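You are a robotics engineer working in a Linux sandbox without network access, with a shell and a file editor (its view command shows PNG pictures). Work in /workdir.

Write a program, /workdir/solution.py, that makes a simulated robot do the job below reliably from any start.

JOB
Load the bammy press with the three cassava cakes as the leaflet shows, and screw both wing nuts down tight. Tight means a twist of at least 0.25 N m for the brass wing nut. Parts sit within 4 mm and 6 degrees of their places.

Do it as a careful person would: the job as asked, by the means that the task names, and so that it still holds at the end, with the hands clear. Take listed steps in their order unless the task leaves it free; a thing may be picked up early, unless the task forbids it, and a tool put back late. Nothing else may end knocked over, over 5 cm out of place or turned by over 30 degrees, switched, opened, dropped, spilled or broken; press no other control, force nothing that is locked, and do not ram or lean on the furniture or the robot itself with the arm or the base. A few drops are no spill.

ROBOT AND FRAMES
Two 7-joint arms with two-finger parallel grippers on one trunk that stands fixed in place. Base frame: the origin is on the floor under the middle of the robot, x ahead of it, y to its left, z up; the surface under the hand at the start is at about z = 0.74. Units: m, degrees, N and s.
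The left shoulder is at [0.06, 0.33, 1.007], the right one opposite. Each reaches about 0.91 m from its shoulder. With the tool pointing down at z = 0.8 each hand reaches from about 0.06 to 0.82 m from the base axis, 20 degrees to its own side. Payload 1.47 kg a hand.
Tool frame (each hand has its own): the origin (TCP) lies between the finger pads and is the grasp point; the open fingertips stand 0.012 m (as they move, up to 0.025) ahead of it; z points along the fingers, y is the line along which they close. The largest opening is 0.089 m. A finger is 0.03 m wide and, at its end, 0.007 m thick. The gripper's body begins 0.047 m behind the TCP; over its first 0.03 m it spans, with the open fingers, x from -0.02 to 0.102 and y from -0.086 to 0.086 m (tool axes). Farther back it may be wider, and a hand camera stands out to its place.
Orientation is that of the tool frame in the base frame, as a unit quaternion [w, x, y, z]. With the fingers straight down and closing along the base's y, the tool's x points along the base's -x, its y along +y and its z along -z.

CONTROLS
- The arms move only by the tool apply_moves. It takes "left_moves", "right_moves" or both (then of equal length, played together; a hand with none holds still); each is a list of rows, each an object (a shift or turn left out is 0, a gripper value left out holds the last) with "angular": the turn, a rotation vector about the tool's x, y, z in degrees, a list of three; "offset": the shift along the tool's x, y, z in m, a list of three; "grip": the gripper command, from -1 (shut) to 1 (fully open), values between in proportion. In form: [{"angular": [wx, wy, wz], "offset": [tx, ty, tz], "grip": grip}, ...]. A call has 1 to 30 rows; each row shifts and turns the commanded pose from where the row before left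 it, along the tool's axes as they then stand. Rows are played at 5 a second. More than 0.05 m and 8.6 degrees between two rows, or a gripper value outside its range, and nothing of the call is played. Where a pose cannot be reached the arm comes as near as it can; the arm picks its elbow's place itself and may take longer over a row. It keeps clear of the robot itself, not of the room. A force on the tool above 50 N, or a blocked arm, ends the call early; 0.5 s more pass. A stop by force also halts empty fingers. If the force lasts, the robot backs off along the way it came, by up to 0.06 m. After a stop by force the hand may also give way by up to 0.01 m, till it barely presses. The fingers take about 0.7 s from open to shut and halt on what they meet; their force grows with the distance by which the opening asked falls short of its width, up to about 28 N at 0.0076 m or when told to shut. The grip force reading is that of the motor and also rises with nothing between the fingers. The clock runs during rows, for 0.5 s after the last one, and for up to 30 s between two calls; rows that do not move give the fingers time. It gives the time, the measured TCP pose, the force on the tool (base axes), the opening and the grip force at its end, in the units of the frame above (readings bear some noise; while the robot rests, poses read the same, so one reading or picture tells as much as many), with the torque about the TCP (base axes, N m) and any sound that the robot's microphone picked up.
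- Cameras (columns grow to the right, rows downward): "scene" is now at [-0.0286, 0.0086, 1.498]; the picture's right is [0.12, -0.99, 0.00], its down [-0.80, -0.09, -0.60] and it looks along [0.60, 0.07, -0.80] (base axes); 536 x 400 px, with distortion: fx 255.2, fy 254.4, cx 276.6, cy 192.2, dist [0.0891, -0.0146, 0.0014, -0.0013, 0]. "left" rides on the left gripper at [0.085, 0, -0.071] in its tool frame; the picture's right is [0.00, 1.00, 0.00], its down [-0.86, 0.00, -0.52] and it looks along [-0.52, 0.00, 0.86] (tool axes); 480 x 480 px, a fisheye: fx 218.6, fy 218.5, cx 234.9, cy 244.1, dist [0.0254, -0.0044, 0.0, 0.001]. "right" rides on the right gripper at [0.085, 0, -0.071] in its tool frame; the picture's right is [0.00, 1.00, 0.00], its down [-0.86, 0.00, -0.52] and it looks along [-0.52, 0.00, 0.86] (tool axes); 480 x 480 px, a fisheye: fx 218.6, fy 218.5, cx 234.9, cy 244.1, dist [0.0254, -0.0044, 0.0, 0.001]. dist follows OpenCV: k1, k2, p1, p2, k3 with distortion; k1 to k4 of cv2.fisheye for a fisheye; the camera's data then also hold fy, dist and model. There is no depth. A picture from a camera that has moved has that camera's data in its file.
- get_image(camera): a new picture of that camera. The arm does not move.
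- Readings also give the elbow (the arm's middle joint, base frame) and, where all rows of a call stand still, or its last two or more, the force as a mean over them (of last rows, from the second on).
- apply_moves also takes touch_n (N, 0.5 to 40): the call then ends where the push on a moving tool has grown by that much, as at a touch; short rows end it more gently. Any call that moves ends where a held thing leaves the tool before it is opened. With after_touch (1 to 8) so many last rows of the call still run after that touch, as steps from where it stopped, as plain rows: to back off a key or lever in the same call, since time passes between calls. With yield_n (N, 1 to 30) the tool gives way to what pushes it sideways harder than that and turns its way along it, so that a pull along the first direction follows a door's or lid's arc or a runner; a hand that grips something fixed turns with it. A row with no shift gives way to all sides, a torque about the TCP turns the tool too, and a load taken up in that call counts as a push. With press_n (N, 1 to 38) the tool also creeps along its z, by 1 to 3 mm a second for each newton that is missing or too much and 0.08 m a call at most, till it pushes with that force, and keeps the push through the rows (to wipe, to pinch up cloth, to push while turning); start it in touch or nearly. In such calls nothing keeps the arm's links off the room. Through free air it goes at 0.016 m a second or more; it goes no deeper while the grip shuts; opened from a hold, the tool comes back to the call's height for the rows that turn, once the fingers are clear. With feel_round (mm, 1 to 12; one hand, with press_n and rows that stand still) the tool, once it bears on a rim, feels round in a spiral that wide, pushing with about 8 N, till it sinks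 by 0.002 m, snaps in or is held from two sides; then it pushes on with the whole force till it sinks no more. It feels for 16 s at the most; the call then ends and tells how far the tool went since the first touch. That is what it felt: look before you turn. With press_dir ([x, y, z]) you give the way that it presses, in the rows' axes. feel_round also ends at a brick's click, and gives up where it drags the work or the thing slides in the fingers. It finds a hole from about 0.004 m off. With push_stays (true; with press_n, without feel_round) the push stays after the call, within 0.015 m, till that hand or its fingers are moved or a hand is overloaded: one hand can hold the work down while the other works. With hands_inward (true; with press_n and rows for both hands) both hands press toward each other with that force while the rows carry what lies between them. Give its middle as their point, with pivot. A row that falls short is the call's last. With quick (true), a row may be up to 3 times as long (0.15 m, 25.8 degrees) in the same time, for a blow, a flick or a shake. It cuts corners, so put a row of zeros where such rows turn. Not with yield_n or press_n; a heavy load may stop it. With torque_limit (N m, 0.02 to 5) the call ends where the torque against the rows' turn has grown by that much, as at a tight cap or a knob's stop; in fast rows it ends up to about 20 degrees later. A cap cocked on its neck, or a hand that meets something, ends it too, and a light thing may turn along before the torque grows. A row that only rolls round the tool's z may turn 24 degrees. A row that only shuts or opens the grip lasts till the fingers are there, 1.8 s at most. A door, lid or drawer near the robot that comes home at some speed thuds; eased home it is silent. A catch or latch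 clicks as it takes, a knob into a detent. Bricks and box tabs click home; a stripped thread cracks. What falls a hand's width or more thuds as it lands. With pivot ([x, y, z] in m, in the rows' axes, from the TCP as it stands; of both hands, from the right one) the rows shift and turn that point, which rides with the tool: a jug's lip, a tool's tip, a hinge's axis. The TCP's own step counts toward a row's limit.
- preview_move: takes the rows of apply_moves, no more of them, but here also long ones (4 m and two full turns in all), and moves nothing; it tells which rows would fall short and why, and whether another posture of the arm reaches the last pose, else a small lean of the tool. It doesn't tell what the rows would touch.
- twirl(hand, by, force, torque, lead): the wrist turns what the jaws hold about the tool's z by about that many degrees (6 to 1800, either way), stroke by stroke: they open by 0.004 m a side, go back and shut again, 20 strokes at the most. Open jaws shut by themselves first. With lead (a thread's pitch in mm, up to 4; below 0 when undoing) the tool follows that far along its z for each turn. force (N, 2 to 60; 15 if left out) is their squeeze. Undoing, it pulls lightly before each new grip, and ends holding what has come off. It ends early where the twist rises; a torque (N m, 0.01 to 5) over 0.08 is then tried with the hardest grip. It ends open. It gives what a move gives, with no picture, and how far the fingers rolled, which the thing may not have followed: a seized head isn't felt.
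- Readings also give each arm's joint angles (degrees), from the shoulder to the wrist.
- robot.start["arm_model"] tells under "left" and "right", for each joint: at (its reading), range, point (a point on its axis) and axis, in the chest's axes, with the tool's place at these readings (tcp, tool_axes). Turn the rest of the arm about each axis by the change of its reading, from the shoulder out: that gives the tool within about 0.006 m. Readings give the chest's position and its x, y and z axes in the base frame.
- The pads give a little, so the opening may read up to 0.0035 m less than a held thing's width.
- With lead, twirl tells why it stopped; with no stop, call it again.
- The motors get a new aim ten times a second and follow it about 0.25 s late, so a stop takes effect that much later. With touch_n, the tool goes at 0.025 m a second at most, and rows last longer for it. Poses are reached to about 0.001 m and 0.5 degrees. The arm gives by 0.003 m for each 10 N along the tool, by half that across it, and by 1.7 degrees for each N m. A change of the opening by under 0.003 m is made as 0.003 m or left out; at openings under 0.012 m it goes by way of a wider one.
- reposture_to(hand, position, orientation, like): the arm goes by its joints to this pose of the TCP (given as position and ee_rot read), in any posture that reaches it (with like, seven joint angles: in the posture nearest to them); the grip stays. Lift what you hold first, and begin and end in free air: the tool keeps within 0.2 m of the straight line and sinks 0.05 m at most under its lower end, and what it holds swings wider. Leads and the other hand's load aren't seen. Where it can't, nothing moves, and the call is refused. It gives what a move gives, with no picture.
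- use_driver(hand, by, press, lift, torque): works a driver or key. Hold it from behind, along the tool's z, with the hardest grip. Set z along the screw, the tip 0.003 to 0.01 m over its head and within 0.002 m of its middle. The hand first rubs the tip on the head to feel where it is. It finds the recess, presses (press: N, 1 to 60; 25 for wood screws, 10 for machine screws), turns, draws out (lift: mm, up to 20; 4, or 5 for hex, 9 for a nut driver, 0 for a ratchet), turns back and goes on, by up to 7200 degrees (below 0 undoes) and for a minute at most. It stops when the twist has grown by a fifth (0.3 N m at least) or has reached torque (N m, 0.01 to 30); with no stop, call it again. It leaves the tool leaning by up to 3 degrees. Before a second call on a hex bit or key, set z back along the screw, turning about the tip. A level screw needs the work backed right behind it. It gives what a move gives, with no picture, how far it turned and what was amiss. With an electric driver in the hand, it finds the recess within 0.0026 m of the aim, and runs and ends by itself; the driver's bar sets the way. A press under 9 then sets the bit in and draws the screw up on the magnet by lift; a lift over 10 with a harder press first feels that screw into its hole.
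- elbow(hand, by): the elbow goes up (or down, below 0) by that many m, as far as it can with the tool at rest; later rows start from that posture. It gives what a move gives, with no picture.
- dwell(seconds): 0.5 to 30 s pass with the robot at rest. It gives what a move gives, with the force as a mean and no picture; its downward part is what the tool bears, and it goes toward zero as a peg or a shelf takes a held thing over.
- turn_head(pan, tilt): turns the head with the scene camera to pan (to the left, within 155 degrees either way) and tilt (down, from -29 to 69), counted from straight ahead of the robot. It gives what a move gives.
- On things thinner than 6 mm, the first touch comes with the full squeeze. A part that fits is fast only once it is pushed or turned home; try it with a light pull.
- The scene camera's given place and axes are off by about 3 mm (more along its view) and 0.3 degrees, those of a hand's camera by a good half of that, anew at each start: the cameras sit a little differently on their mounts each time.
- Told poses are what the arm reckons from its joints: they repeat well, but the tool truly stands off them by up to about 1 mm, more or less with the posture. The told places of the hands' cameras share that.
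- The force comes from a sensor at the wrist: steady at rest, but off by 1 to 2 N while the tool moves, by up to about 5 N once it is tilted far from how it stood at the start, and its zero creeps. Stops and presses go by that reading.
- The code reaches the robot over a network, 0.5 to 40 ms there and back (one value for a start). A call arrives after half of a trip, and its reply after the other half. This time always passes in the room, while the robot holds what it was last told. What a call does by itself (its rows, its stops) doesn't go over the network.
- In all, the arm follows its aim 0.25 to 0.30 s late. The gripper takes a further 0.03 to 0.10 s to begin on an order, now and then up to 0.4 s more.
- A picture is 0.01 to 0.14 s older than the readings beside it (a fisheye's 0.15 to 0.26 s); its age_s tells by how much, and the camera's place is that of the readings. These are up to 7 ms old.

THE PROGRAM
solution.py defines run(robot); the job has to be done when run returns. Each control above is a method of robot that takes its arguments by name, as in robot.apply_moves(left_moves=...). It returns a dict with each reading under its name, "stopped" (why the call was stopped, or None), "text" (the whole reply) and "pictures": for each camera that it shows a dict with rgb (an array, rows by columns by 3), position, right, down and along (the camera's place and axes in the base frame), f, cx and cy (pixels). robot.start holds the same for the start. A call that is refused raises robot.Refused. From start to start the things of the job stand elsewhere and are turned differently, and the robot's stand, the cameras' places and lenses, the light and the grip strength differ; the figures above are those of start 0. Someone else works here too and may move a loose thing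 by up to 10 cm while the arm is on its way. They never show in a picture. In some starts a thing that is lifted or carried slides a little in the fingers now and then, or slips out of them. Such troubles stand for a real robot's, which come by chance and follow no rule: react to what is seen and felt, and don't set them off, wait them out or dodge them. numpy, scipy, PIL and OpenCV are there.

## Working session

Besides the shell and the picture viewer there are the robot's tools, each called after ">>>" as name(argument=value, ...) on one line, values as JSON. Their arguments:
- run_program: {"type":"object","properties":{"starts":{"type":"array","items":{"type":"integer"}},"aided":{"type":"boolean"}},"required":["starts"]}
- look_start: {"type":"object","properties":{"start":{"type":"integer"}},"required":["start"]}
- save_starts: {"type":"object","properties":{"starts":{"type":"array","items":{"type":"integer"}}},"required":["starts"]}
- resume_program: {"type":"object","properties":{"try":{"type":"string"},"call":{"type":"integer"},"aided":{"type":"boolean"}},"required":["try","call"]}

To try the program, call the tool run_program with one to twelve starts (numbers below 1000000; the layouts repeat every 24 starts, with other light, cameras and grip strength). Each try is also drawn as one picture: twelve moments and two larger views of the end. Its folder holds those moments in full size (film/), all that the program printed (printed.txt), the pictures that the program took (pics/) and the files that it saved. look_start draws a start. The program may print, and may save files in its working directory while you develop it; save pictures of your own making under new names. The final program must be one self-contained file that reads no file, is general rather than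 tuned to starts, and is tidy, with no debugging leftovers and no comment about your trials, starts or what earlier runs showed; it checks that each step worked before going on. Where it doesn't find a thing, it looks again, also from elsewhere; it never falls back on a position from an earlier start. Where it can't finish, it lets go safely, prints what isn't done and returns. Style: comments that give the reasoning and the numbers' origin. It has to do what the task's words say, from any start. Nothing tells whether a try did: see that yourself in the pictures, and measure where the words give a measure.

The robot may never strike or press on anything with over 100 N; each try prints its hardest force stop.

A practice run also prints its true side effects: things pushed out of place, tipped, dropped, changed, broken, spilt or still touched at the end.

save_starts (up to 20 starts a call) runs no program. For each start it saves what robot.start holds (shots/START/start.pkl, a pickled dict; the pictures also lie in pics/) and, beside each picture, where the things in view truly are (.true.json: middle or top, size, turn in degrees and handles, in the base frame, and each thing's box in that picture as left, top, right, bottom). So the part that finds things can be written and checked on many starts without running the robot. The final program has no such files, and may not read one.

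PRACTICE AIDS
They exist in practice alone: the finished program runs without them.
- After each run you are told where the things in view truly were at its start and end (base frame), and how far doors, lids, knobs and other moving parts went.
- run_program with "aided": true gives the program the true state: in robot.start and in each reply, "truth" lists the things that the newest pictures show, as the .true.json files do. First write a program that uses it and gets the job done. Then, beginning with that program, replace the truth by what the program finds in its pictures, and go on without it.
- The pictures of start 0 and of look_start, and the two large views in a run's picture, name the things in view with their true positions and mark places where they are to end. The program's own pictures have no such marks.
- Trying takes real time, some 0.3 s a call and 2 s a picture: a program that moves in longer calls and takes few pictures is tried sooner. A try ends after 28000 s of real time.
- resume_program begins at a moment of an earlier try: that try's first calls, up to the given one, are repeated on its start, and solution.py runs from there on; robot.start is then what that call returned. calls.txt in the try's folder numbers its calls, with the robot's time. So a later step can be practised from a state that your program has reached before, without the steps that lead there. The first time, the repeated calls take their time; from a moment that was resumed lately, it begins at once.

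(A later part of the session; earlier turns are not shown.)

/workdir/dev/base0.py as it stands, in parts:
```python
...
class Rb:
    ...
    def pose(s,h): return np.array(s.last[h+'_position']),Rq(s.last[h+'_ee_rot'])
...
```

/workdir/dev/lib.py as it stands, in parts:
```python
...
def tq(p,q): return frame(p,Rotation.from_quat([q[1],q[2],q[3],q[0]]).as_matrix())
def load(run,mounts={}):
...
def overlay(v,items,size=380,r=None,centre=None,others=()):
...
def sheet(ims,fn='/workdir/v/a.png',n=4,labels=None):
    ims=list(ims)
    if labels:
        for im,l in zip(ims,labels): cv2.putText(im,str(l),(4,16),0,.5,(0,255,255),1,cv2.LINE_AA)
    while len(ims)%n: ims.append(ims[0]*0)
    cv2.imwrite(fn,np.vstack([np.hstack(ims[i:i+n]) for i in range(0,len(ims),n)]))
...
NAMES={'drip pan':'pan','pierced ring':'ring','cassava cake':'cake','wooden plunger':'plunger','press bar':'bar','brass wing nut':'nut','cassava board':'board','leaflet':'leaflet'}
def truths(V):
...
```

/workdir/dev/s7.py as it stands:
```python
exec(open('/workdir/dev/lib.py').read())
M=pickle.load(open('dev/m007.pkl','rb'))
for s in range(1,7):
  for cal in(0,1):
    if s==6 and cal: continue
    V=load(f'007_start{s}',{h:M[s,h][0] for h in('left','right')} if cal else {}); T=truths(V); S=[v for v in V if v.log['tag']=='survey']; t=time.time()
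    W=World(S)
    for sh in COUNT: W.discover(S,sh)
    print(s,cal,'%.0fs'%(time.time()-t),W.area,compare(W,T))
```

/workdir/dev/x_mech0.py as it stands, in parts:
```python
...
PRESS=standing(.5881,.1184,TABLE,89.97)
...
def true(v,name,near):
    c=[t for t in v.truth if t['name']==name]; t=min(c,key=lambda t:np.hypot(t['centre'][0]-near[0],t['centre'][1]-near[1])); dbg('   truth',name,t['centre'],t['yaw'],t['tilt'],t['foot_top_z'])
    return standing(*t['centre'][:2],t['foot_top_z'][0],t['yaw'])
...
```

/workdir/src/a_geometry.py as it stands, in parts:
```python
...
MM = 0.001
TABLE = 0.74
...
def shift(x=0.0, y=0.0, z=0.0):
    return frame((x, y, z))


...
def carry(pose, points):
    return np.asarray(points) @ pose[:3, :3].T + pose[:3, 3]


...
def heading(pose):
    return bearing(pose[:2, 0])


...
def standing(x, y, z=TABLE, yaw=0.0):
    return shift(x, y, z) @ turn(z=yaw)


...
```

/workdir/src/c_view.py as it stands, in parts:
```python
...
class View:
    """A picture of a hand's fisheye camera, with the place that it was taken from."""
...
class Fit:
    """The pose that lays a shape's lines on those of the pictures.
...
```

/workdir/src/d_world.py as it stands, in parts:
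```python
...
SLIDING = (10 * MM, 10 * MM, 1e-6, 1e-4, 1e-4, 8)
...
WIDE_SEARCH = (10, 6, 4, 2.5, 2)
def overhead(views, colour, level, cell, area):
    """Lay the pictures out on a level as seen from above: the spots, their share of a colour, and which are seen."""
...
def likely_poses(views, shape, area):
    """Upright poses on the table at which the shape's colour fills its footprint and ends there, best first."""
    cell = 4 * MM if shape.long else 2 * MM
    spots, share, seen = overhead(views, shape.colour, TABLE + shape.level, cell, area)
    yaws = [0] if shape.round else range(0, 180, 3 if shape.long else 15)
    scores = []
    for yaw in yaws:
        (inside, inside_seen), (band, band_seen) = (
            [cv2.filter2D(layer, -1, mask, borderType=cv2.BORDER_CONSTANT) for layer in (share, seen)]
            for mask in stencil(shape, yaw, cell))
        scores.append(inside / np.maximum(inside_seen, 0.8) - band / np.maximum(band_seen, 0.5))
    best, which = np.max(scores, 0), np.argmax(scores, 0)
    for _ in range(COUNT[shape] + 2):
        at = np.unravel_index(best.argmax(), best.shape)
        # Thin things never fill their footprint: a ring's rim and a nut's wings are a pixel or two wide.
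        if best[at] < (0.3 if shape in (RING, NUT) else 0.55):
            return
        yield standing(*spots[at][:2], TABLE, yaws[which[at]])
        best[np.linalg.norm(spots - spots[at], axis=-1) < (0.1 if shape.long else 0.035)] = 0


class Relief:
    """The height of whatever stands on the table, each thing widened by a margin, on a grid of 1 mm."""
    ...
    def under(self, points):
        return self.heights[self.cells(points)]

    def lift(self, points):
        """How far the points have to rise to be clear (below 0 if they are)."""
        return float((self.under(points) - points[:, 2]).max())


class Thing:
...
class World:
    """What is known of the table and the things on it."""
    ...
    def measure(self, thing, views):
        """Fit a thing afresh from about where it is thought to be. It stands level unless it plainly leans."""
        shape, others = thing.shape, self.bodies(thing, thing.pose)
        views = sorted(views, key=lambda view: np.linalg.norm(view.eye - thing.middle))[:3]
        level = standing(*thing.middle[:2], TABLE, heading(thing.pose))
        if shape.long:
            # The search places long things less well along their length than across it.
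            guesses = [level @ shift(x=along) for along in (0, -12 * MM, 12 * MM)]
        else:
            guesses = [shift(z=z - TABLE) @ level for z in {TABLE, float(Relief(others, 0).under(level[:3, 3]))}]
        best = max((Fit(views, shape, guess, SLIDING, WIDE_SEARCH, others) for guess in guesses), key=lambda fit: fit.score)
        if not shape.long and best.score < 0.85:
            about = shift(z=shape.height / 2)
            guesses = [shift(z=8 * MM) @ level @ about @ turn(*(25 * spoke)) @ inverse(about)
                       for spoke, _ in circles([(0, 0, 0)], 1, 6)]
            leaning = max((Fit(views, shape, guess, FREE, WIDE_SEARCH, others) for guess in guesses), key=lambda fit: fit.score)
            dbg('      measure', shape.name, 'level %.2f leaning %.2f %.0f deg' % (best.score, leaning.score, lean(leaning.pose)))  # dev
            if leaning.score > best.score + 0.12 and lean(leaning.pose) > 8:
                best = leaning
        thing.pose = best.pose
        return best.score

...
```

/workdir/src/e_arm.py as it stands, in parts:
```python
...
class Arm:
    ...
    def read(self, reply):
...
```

View /workdir/start0/pics/000_scene.png

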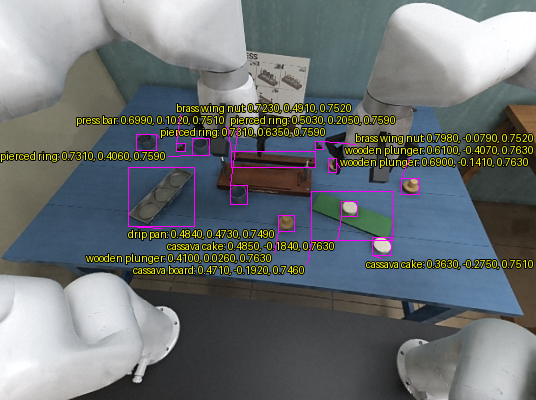

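View /workdir/v/a.png

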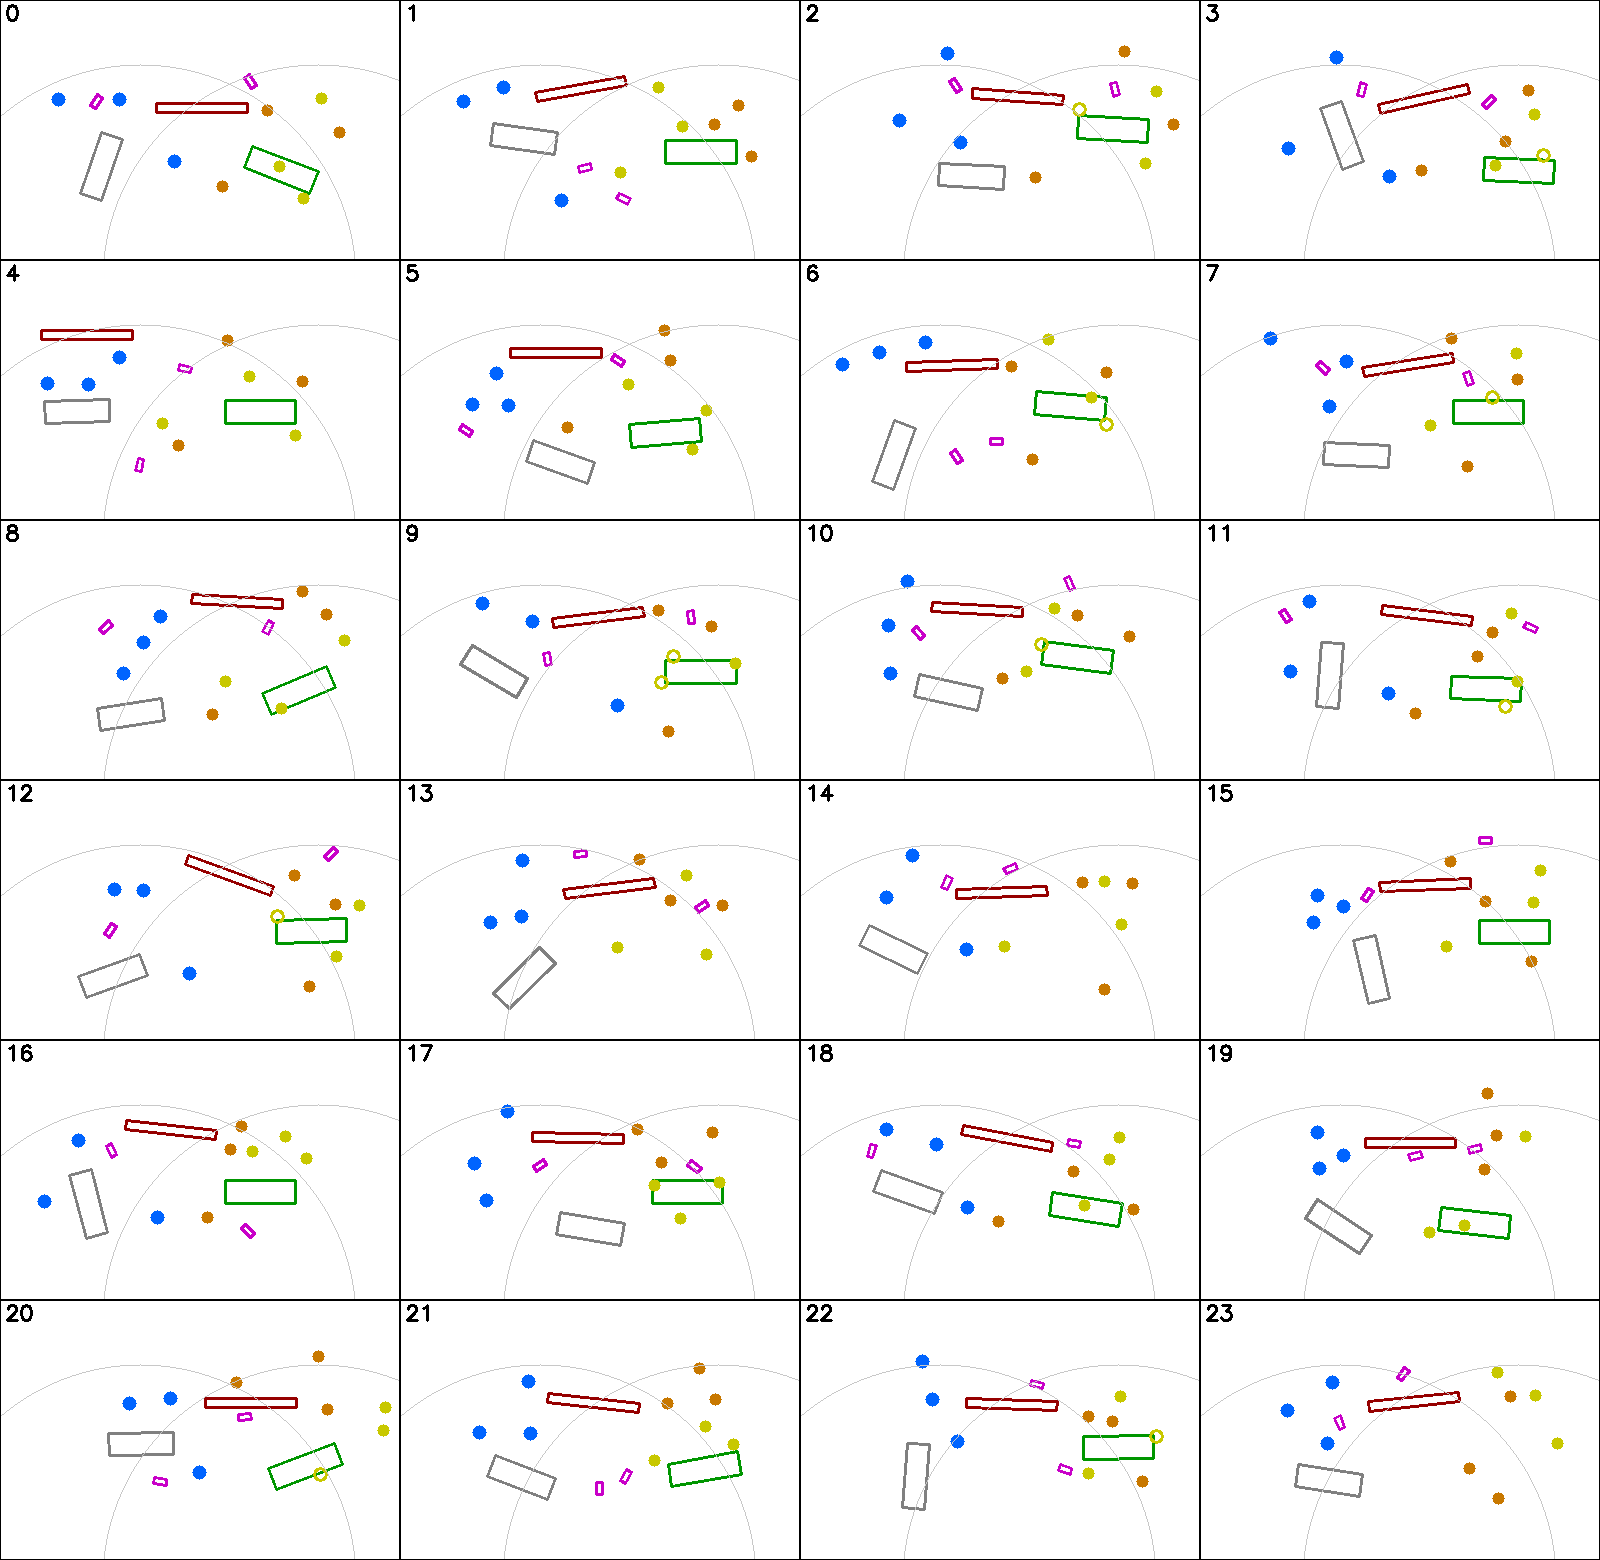

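```bash
cd /workdir && cat > dev/s8.py <<'E'
exec(open('/workdir/dev/lib.py').read())
M=pickle.load(open('dev/m007.pkl','rb'))
ims=[]
for s in range(1,7):
    V=load(f'007_start{s}',{h:M[s,h][0] for h in('left','right')} if s!=6 else {}); T=truths(V); S=[v for v in V if v.log['tag']=='survey']
    W=World(S)
    sh=LEAFLET; cell=.004
    spots,share,seen=overhead(S,sh.colour,TABLE+sh.level,cell,((0.1,-.9),(1.25,1.)))
    im=np.dstack([seen*60,share*255,share*255]).astype(np.uint8)[::-1,::-1]
    ims.append(cv2.resize(im,(480,270)))
    for p in likely_poses(S,sh,(W.area[0],(1.2,1.))):
        t=Thing(sh,p); sc=W.measure(t,S); print(s,p[:2,3],heading(p),'->',t.pose[:2,3],round(heading(t.pose),1),round(sc,2),[ (q[:2,3],heading(q)) for k,q,_ in T if k=='leaflet'])
    print(W.area)
sheet(ims,n=3)
E
python dev/s8.py; python - <<'E'
import pickle
S=pickle.load(open('/workdir/shots/0/start.pkl','rb')); print(S.keys()); print(S['pictures']['left'].keys()); 
for j in S['arm_model']['left'].items(): print(j)
E
```

```text
1 [0.868  0.8583] 171.0 -> [0.8803 0.8891] 179.9 0.61 [(array([0.96 , 0.102]), np.float64(-87.0))]
(array([ 0.22  , -0.6497]), array([1.09  , 0.7903]))
2 [0.478  0.8387] 0.0 -> [0.4688 0.84  ] 0.1 0.55 [(array([ 0.966, -0.048]), np.float64(-101.0))]
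2 [0.922  0.8387] 0.0 -> [0.9131 0.8411] 0.4 0.64 [(array([ 0.966, -0.048]), np.float64(-101.0))]
2 [0.662  0.0107] 84.0 -> [0.6601 0.0241] 85.1 0.32 [(array([ 0.966, -0.048]), np.float64(-101.0))]
(array([ 0.27  , -0.7013]), array([1.09  , 0.7387]))
3 [0.886  0.8432] 0.0 -> [0.8987 0.8436] 0.4 0.57 [(array([0.917, 0.071]), np.float64(-88.0))]
3 [0.43   0.8392] 0.0 -> [0.4159 0.8414] 0.2 0.6 [(array([0.917, 0.071]), np.float64(-88.0))]
3 [0.614  0.8432] 0.0 -> [0.6015 0.8421] 0.2 0.62 [(array([0.917, 0.071]), np.float64(-88.0))]
(array([ 0.23  , -0.7008]), array([1.09  , 0.7392]))
4 [0.976  0.2012] 92.99999999999999 -> [0.9767 0.2009] 92.6 0.64 [(array([0.976, 0.201]), np.float64(-87.0))]
4 [0.568  0.2092] 89.99999999999999 -> [0.5678 0.2007] 92.2 0.05 [(array([0.976, 0.201]), np.float64(-87.0))]
(array([ 0.22  , -0.5028]), array([1.09  , 0.9072]))
(array([ 0.23  , -0.5019]), array([1.09  , 0.9081]))
6 [0.962 0.183] 87.0 -> [0.9631 0.1833] 88.0 0.63 [(array([0.961, 0.183]), np.float64(-92.0))]
(array([ 0.23 , -0.501]), array([1.09 , 0.909]))
dict_keys(['stopped', 'text', 't', 'left_position', 'left_ee_rot', 'left_contact_force', 'left_ft_torque', 'left_gripper_width', 'left_grasp_force', 'left_joint angles', 'left_elbow', 'right_position', 'right_ee_rot', 'right_contact_force', 'right_ft_torque', 'right_gripper_width', 'right_grasp_force', 'right_joint angles', 'right_elbow', 'chest position', 'chest axes', 'head pan, tilt', 'pictures', 'arm_model'])
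dict_keys(['position', 'right', 'down', 'along', 'f', 'cx', 'cy', 'fy', 'dist', 'model', 'age_s', 'rgb'])
('at', [47.65, -21.41, -11.69, 112.37, -4.28, 88.57, -143.2])
('range', [[-175.0, 175.0], [-116.0, 118.0], [-175.0, 175.0], [-3.0, 181.0], [-175.0, 175.0], [-95.0, 178.0], [-175.0, 175.0]])
('point', [[0.06, 0.33, 0.0], [0.06, 0.33, 0.0], [-0.012, 0.409, 0.2728], [0.0281, 0.3808, 0.2915], [0.307, 0.179, 0.3607], [0.307, 0.179, 0.3607], [0.3679, 0.1334, 0.2638]])
('axis', [[0.0, 0.0, -1.0], [0.7391, 0.6736, 0.0], [0.2459, -0.2698, -0.931], [0.5967, 0.7991, -0.074], [-0.8, 0.5996, 0.0238], [0.5998, 0.8002, 0.0007], [-0.0014, 0.0002, 1.0]])
('slides', [False, False, False, False, False, False, False])
('tcp', [0.3681, 0.1333, 0.114])
('tool_axes', [[-1.0, 0.0008, -0.0014], [0.0008, 1.0, -0.0002], [0.0014, -0.0002, -1.0]])
```

View /workdir/v/a.png

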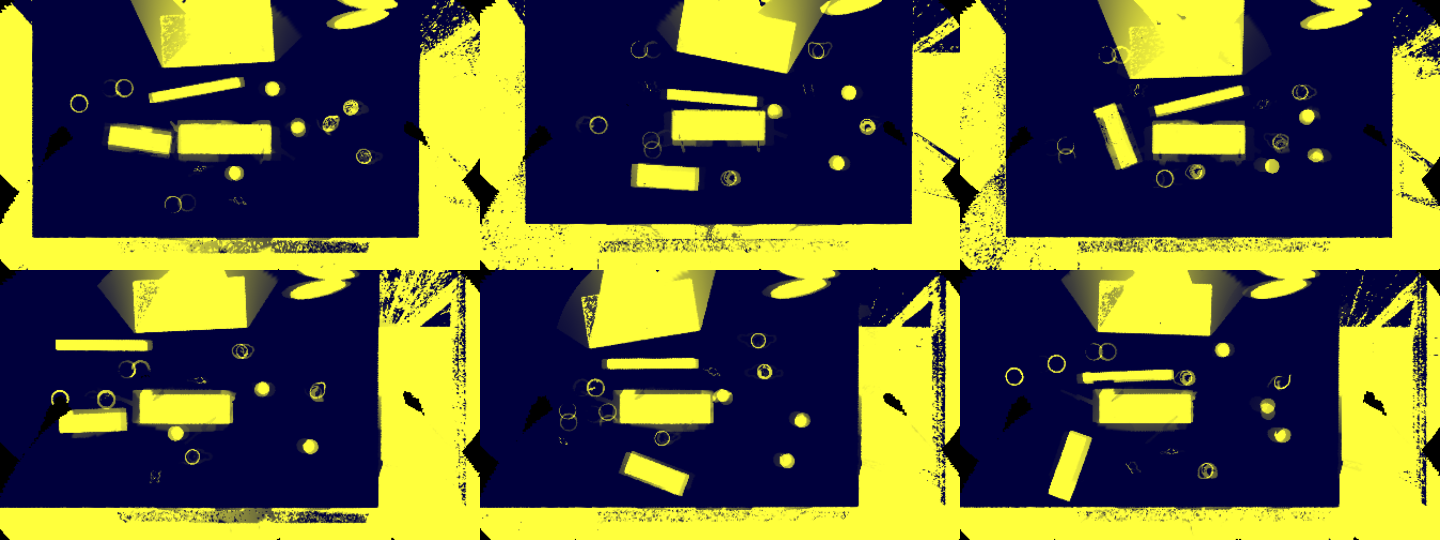

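```bash
cd /workdir && python - <<'E'
import re
p='src/d_world.py'; s=open(p).read()
s=s.replace("""        # Thin things never fill their footprint: a ring's rim and a nut's wings are a pixel or two wide.
        if best[at] < (0.3 if shape in (RING, NUT) else 0.55):""","""        # A ring's rim and a nut's wings never fill their footprint, and the tall leaflet spills over its own.
        if best[at] < (0.3 if shape in (RING, NUT, LEAFLET) else 0.5):""")
old=s[s.index("        if shape.long:\n            # The search places"):s.index("            about = shift(z=shape.height / 2)")]
new='''        if shape.long:
            # The search places long things less well along their length than across it.
            guesses, propped = [level @ shift(x=along) for along in (0, -12 * MM, 12 * MM)], False
        else:
            ground = Relief(others, 0)
            guesses = [shift(z=z - TABLE) @ level for z in {TABLE, float(ground.under(level[:3, 3]))}]
            propped = ground.lift(carry(level, shape.corners)) > 3 * MM
        best = max((Fit(views, shape, guess, SLIDING, WIDE_SEARCH, others) for guess in guesses), key=lambda fit: fit.score)
        if propped and best.score < 0.85:
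'''
s=s.replace(old,new)
open(p,'w').write(s)
E
python dev/s7.py | grep -v measure
cat > dev/lay.py <<'E'
exec(open('/workdir/dev/lib.py').read())
sys.path.insert(0,'/workdir'); import json
OUT={}
for s in range(24):
    S=pickle.load(open(f'shots/{s}/start.pkl','rb')); T={}
    for c in ['scene','left','right']:
        for t in json.load(open(f'shots/{s}/pics/000_{c}.true.json'))['things']: T[(t['name'],tuple(t['centre']))]=t
    V=[View(S['pictures'][h],tq(S[h+'_position'],S[h+'_ee_rot']),.0887) for h in('left','right')]
    things=[(NAMES[t['name']],standing(*t['centre'][:2],t['centre'][2]-t['size'][2]/2,t['yaw']),t['tilt']) for t in T.values()]
    spots,share,seen=overhead(V,'brown',TABLE+.03,.004,((.3,-.4),(.9,.6)))
    best=[]
    for x in np.arange(.4875,.74,.05):
        for y in np.arange(-.13,.33,.05):
            f=Fit(V,PRESS,standing(x,y,TABLE,90),SLIDING,(5,3,2)); best.append((f.score*(f.count>80),x,y,f))
    best.sort(key=lambda b:-b[0]); b=best[0]
    print(s,'%.2f %.2f'%(b[0],best[1][0]),round(b[1],4),round(b[2],3),b[3].pose[:2,3],round(heading(b[3].pose),1),flush=True)
    OUT[s]=things+[('press',standing(b[1],b[2],TABLE,90),0)]
pickle.dump(OUT,open('dev/layouts.pkl','wb'))
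E
python dev/lay.py
```

```text
1 0 7s (array([ 0.23 , -0.651]), array([1.09 , 0.789])) lea 1.3, press(0.587,0.069), boa 1.2, pan 0.7, bar 1.6, plu 1.5, plu 1.5, plu 0.3, cak 2.1, cak 0.8, cak 1.3, rin 1.7, rin 1.7, rin 1.4, nut 2.6, nut 1.6
1 1 7s (array([ 0.22  , -0.6497]), array([1.09  , 0.7903])) lea 1.6, press(0.587,0.069), boa 1.4, pan 1.0, bar 1.0, plu 2.1, plu 1.3, plu 0.4, cak 1.1, cak 1.4, cak 1.4, rin 1.5, rin 1.3, rin 0.7, nut 2.0, nut 1.2
2 0 7s (array([ 0.28  , -0.7017]), array([1.09  , 0.7383])) lea 0.9, press(0.639,0.021), boa 3.3, pan 1.4, bar 1.4, plu 1.2, plu 1.0, plu 0.5, cak 0.9, cak 1.7, cak 1.7 z-6 tilt 0/17, rin 1.9, rin 1.9, rin 2.2, nut 1.0, nut 1.9
2 1 7s (array([ 0.27  , -0.7013]), array([1.09  , 0.7387])) lea 1.3, press(0.638,0.020), boa 1.1, pan 0.4, bar 0.7, plu 1.1, plu 1.6, plu 2.2, cak 0.6, cak 1.8, cak 1.4 tilt 16/17, rin 0.4, rin 1.0, rin 0.2, nut 0.9, nut 0.9
3 0 7s (array([ 0.23 , -0.701]), array([1.09 , 0.739])) lea 3.5, press(0.587,0.021), boa 2.1, pan 1.2, bar 2.4, plu 3.9, plu 3.2, plu 1.1, cak 2.0, cak 1.9, cak 1.5 tilt 20/22, rin 0.7, rin 1.9, rin 2.0, nut 2.4, nut 0.6
3 1 8s (array([ 0.23  , -0.7008]), array([1.09  , 0.7392])) lea 3.3, press(0.588,0.021), boa 2.1, pan 1.1, bar 0.3, plu 1.1, plu 3.3, plu 1.2, cak 1.4, cak 1.3, cak 1.2 tilt 20/22, rin 0.9, rin 0.5, rin 0.7, nut 2.2, nut 0.8
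4 0 7s (array([ 0.23 , -0.501]), array([1.09 , 0.909])) lea 2.8, press(0.589,0.220), pan 0.5, bar 1.7, plu 1.4, plu 0.7, plu 2.0, cak 1.2, cak 2.9, cak 2.0, rin 2.1, rin 2.0, rin 0.9, nut 0.4, nut 2.3 MISSING board
4 1 7s (array([ 0.22  , -0.5028]), array([1.09  , 0.9072])) lea 0.7, press(0.587,0.219), boa 1.0, pan 2.7, bar 1.3, plu 2.1, plu 1.3, plu 1.6, cak 1.6, cak 1.4, cak 1.1, rin 1.6, rin 1.6, rin 1.5, nut 1.7, nut 1.8
5 0 7s (array([ 0.22  , -0.5013]), array([1.09  , 0.9087])) lea 3.1, press(0.587,0.221), boa 2.8, pan 2.2, bar 1.8, plu 2.6, plu 1.8, plu 1.8, cak 3.3, cak 2.8, cak 1.9, rin 1.5, rin 1.5, rin 2.0, nut 2.5, nut 2.2
5 1 7s (array([ 0.23  , -0.5019]), array([1.09  , 0.9081])) press(0.587,0.220), boa 2.1, pan 1.3, bar 1.3, plu 1.2, plu 1.0, plu 0.7, cak 1.9, cak 0.7, cak 0.1, rin 1.0, rin 0.5, rin 1.9, nut 1.4, nut 1.5 MISSING leaflet
6 0 7s (array([ 0.23 , -0.501]), array([1.09 , 0.909])) lea 2.1, press(0.588,0.220), boa 1.8, pan 1.5, bar 1.7, plu 2.4, plu 0.9, plu 0.9, cak 1.4, cak 1.7 z-6 tilt 0/18, cak 0.6, rin 0.5, rin 0.8, rin 1.0, nut 1.7, nut 1.2
0 0.68 0.30 0.5875 0.12 [0.5833 0.1144] 89.7
1 0.90 0.42 0.5875 0.07 [0.5843 0.0689] 90.0
2 0.81 0.43 0.6375 0.02 [0.6357 0.0173] 89.8
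3 0.86 0.39 0.5875 0.02 [0.5867 0.0198] 90.1
4 0.84 0.40 0.5875 0.22 [0.5837 0.2157] 89.9
5 0.76 0.30 0.5875 0.22 [0.5847 0.2181] 90.1
6 0.82 0.39 0.5875 0.22 [0.5833 0.2177] 90.1
7 0.78 0.34 0.5875 0.12 [0.5862 0.1195] 90.0
8 0.66 0.21 0.5875 0.07 [0.5848 0.0686] 89.7
9 0.77 0.36 0.5875 0.07 [0.5848 0.0682] 90.0
10 0.82 0.30 0.6375 0.17 [0.6322 0.1637] 90.1
11 0.86 0.38 0.5875 0.12 [0.5841 0.1165] 89.9
12 0.60 0.25 0.5875 0.02 [0.5829 0.0188] 90.1
13 0.84 0.40 0.5875 0.12 [0.5841 0.1152] 89.9
14 0.50 0.22 0.5875 0.12 [0.587  0.1175] 89.8
15 0.40 0.38 0.7375 0.02 [0.7411 0.013 ] 91.6
16 0.61 0.29 0.5875 0.22 [0.5858 0.2218] 90.3
17 0.73 0.31 0.5875 0.12 [0.5827 0.118 ] 89.9
18 0.89 0.37 0.5875 0.12 [0.5848 0.1136] 90.0
19 0.62 0.43 0.5875 0.07 [0.5867 0.0677] 89.8
20 0.89 0.42 0.5875 -0.08 [ 0.5831 -0.0831] 90.4
21 0.86 0.39 0.5875 0.07 [0.586 0.067] 89.8
22 0.65 0.42 0.5875 0.02 [0.5851 0.0226] 89.9
23 0.78 0.35 0.5875 0.02 [0.5832 0.0181] 90.1
```

```bash
cd /workdir && cat > dev/s8.py <<'E'
exec(open('/workdir/dev/lib.py').read())
M=pickle.load(open('dev/m007.pkl','rb'))
ims=[]
for s in range(1,7):
  for cal in (0,1):
    if cal and s==6: continue
    V=load(f'007_start{s}',{h:M[s,h][0] for h in('left','right')} if cal else {}); T=truths(V); S=[v for v in V if v.log['tag']=='survey']
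    W=World(S)
    for sh in (LEAFLET,BOARD):
      for p in likely_poses(S,sh,W.area):
        t=Thing(sh,p); sc=W.measure(t,S); print(s,cal,sh.name,p[:2,3],round(heading(p)),'->',t.pose[:2,3],round(heading(t.pose),1),round(sc,2),[ (q[:2,3],round(heading(q))) for k,q,_ in T if k==sh.name])
        if s in(4,5) and sc>.2:
            for v in sorted(S,key=lambda v:np.linalg.norm(v.eye-t.middle))[:2]: ims.append(overlay(v,[(sh,t.pose)],size=360))
sheet(ims[:16],n=4)
E
python dev/s8.py
```

```text
1 0 leaflet [0.962 0.101] 93 -> [0.9611 0.1013] 93.5 0.61 [(array([0.96 , 0.102]), -87)]
1 0 leaflet [0.594 0.049] 90 -> [0.5878 0.0341] 91.8 0.09 [(array([0.96 , 0.102]), -87)]
1 0 leaflet [0.598 0.293] 81 -> [0.5964 0.2992] 81.9 0.07 [(array([0.96 , 0.102]), -87)]
1 0 board [ 0.538 -0.263] 90 -> [ 0.5384 -0.2639] 89.8 0.82 [(array([ 0.538, -0.265]), -90)]
1 1 leaflet [0.96   0.1023] 93 -> [0.9604 0.1005] 93.3 0.73 [(array([0.96 , 0.102]), -87)]
1 1 leaflet [0.596  0.0503] 90 -> [0.5869 0.0338] 91.7 0.1 [(array([0.96 , 0.102]), -87)]
1 1 leaflet [0.604  0.2943] 81 -> [0.6098 0.2889] 76.7 0.09 [(array([0.96 , 0.102]), -87)]
1 1 board [ 0.536  -0.2657] 90 -> [ 0.5369 -0.2641] 89.9 0.99 [(array([ 0.538, -0.265]), -90)]
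2 0 leaflet [0.664  0.0103] 84 -> [0.6597 0.0082] 84.8 0.26 [(array([ 0.966, -0.048]), -101)]
2 0 leaflet [ 0.968  -0.0457] 78 -> [ 0.9666 -0.0487] 78.5 0.61 [(array([ 0.966, -0.048]), -101)]
2 0 leaflet [0.676  0.1103] 84 -> [0.6684 0.0963] 85.4 0.2 [(array([ 0.966, -0.048]), -101)]
2 0 board [ 0.62   -0.3097] 87 -> [ 0.6198 -0.3093] 87.1 0.49 [(array([ 0.623, -0.31 ]), -93)]
2 1 leaflet [0.662  0.0107] 84 -> [0.6601 0.0241] 85.1 0.32 [(array([ 0.966, -0.048]), -101)]
2 1 leaflet [ 0.966  -0.0453] 78 -> [ 0.9666 -0.0492] 78.7 0.79 [(array([ 0.966, -0.048]), -101)]
2 1 leaflet [0.674  0.1107] 84 -> [0.668  0.1147] 85.2 0.27 [(array([ 0.966, -0.048]), -101)]
2 1 board [ 0.622  -0.3093] 87 -> [ 0.6219 -0.3099] 87.6 0.87 [(array([ 0.623, -0.31 ]), -93)]
3 0 leaflet [0.574 0.023] 96 -> [0.5724 0.0437] 94.5 0.08 [(array([0.917, 0.071]), -88)]
3 0 leaflet [0.914 0.067] 90 -> [0.9175 0.0744] 92.2 0.63 [(array([0.917, 0.071]), -88)]
3 0 leaflet [ 0.918 -0.049] 0 -> [ 0.9285 -0.0473] -1.7 0.28 [(array([0.917, 0.071]), -88)]
3 0 board [ 0.47  -0.329] 87 -> [ 0.4689 -0.3289] 88.6 0.92 [(array([ 0.469, -0.331]), -92)]
3 1 leaflet [0.578  0.0152] 96 -> [0.5773 0.0002] 94.4 0.07 [(array([0.917, 0.071]), -88)]
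3 1 leaflet [0.914  0.0672] 90 -> [0.9178 0.0742] 92.1 0.74 [(array([0.917, 0.071]), -88)]
3 1 leaflet [ 0.918  -0.0488] 0 -> [ 0.9158 -0.0471] -1.8 0.29 [(array([0.917, 0.071]), -88)]
3 1 board [ 0.47   -0.3288] 87 -> [ 0.4689 -0.3289] 88.6 0.84 [(array([ 0.469, -0.331]), -92)]
4 0 leaflet [0.978 0.203] 93 -> [0.9787 0.2014] 92.7 0.61 [(array([0.976, 0.201]), -87)]
4 0 leaflet [0.57  0.211] 90 -> [0.5684 0.2077] 91.7 0.05 [(array([0.976, 0.201]), -87)]
4 0 leaflet [0.57  0.339] 90 -> [0.5719 0.3275] 91.8 0.05 [(array([0.976, 0.201]), -87)]
4 0 board [ 0.538 -0.113] 90 -> [ 0.538  -0.1154] 89.0 0.34 [(array([ 0.538, -0.115]), -90)]
4 1 leaflet [0.976  0.2012] 93 -> [0.9767 0.2009] 92.6 0.64 [(array([0.976, 0.201]), -87)]
4 1 leaflet [0.568  0.2092] 90 -> [0.5678 0.2007] 92.2 0.05 [(array([0.976, 0.201]), -87)]
4 1 leaflet [0.572  0.3372] 87 -> [0.5745 0.3238] 86.8 0.07 [(array([0.976, 0.201]), -87)]
4 1 board [ 0.536  -0.1148] 90 -> [ 0.537  -0.1154] 89.9 0.77 [(array([ 0.538, -0.115]), -90)]
5 0 leaflet [0.94   0.3147] 99 -> [0.9414 0.3151] 99.2 0.63 [(array([0.941, 0.312]), -81)]
5 0 leaflet [0.58   0.1827] 87 -> [0.5816 0.1718] 86.4 0.05 [(array([0.941, 0.312]), -81)]
5 0 leaflet [0.584  0.2827] 84 -> [0.5825 0.2749] 84.5 0.04 [(array([0.941, 0.312]), -81)]
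5 0 board [ 0.46   -0.1293] 96 -> [ 0.4616 -0.1297] 95.1 0.91 [(array([ 0.46 , -0.132]), -85)]
5 1 leaflet [0.942  0.3141] 99 -> [0.9416 0.3135] 99.0 0.3 [(array([0.941, 0.312]), -81)]
5 1 leaflet [0.594  0.2021] 81 -> [0.5955 0.2034] 79.8 0.07 [(array([0.941, 0.312]), -81)]
5 1 leaflet [1.022  0.2541] 63 -> [1.0182 0.2415] 62.1 0.12 [(array([0.941, 0.312]), -81)]
5 1 board [ 0.462  -0.1299] 96 -> [ 0.4603 -0.1299] 94.6 0.83 [(array([ 0.46 , -0.132]), -85)]
6 0 leaflet [0.962 0.183] 87 -> [0.9631 0.1833] 88.0 0.63 [(array([0.961, 0.183]), -92)]
6 0 leaflet [0.634 0.243] 90 -> [0.631  0.2395] 92.2 0.39 [(array([0.961, 0.183]), -92)]
6 0 leaflet [0.566 0.167] 90 -> [0.5597 0.1794] 91.6 0.03 [(array([0.961, 0.183]), -92)]
6 0 board [ 0.558 -0.149] 84 -> [ 0.56   -0.1504] 84.8 0.63 [(array([ 0.559, -0.152]), -95)]
```

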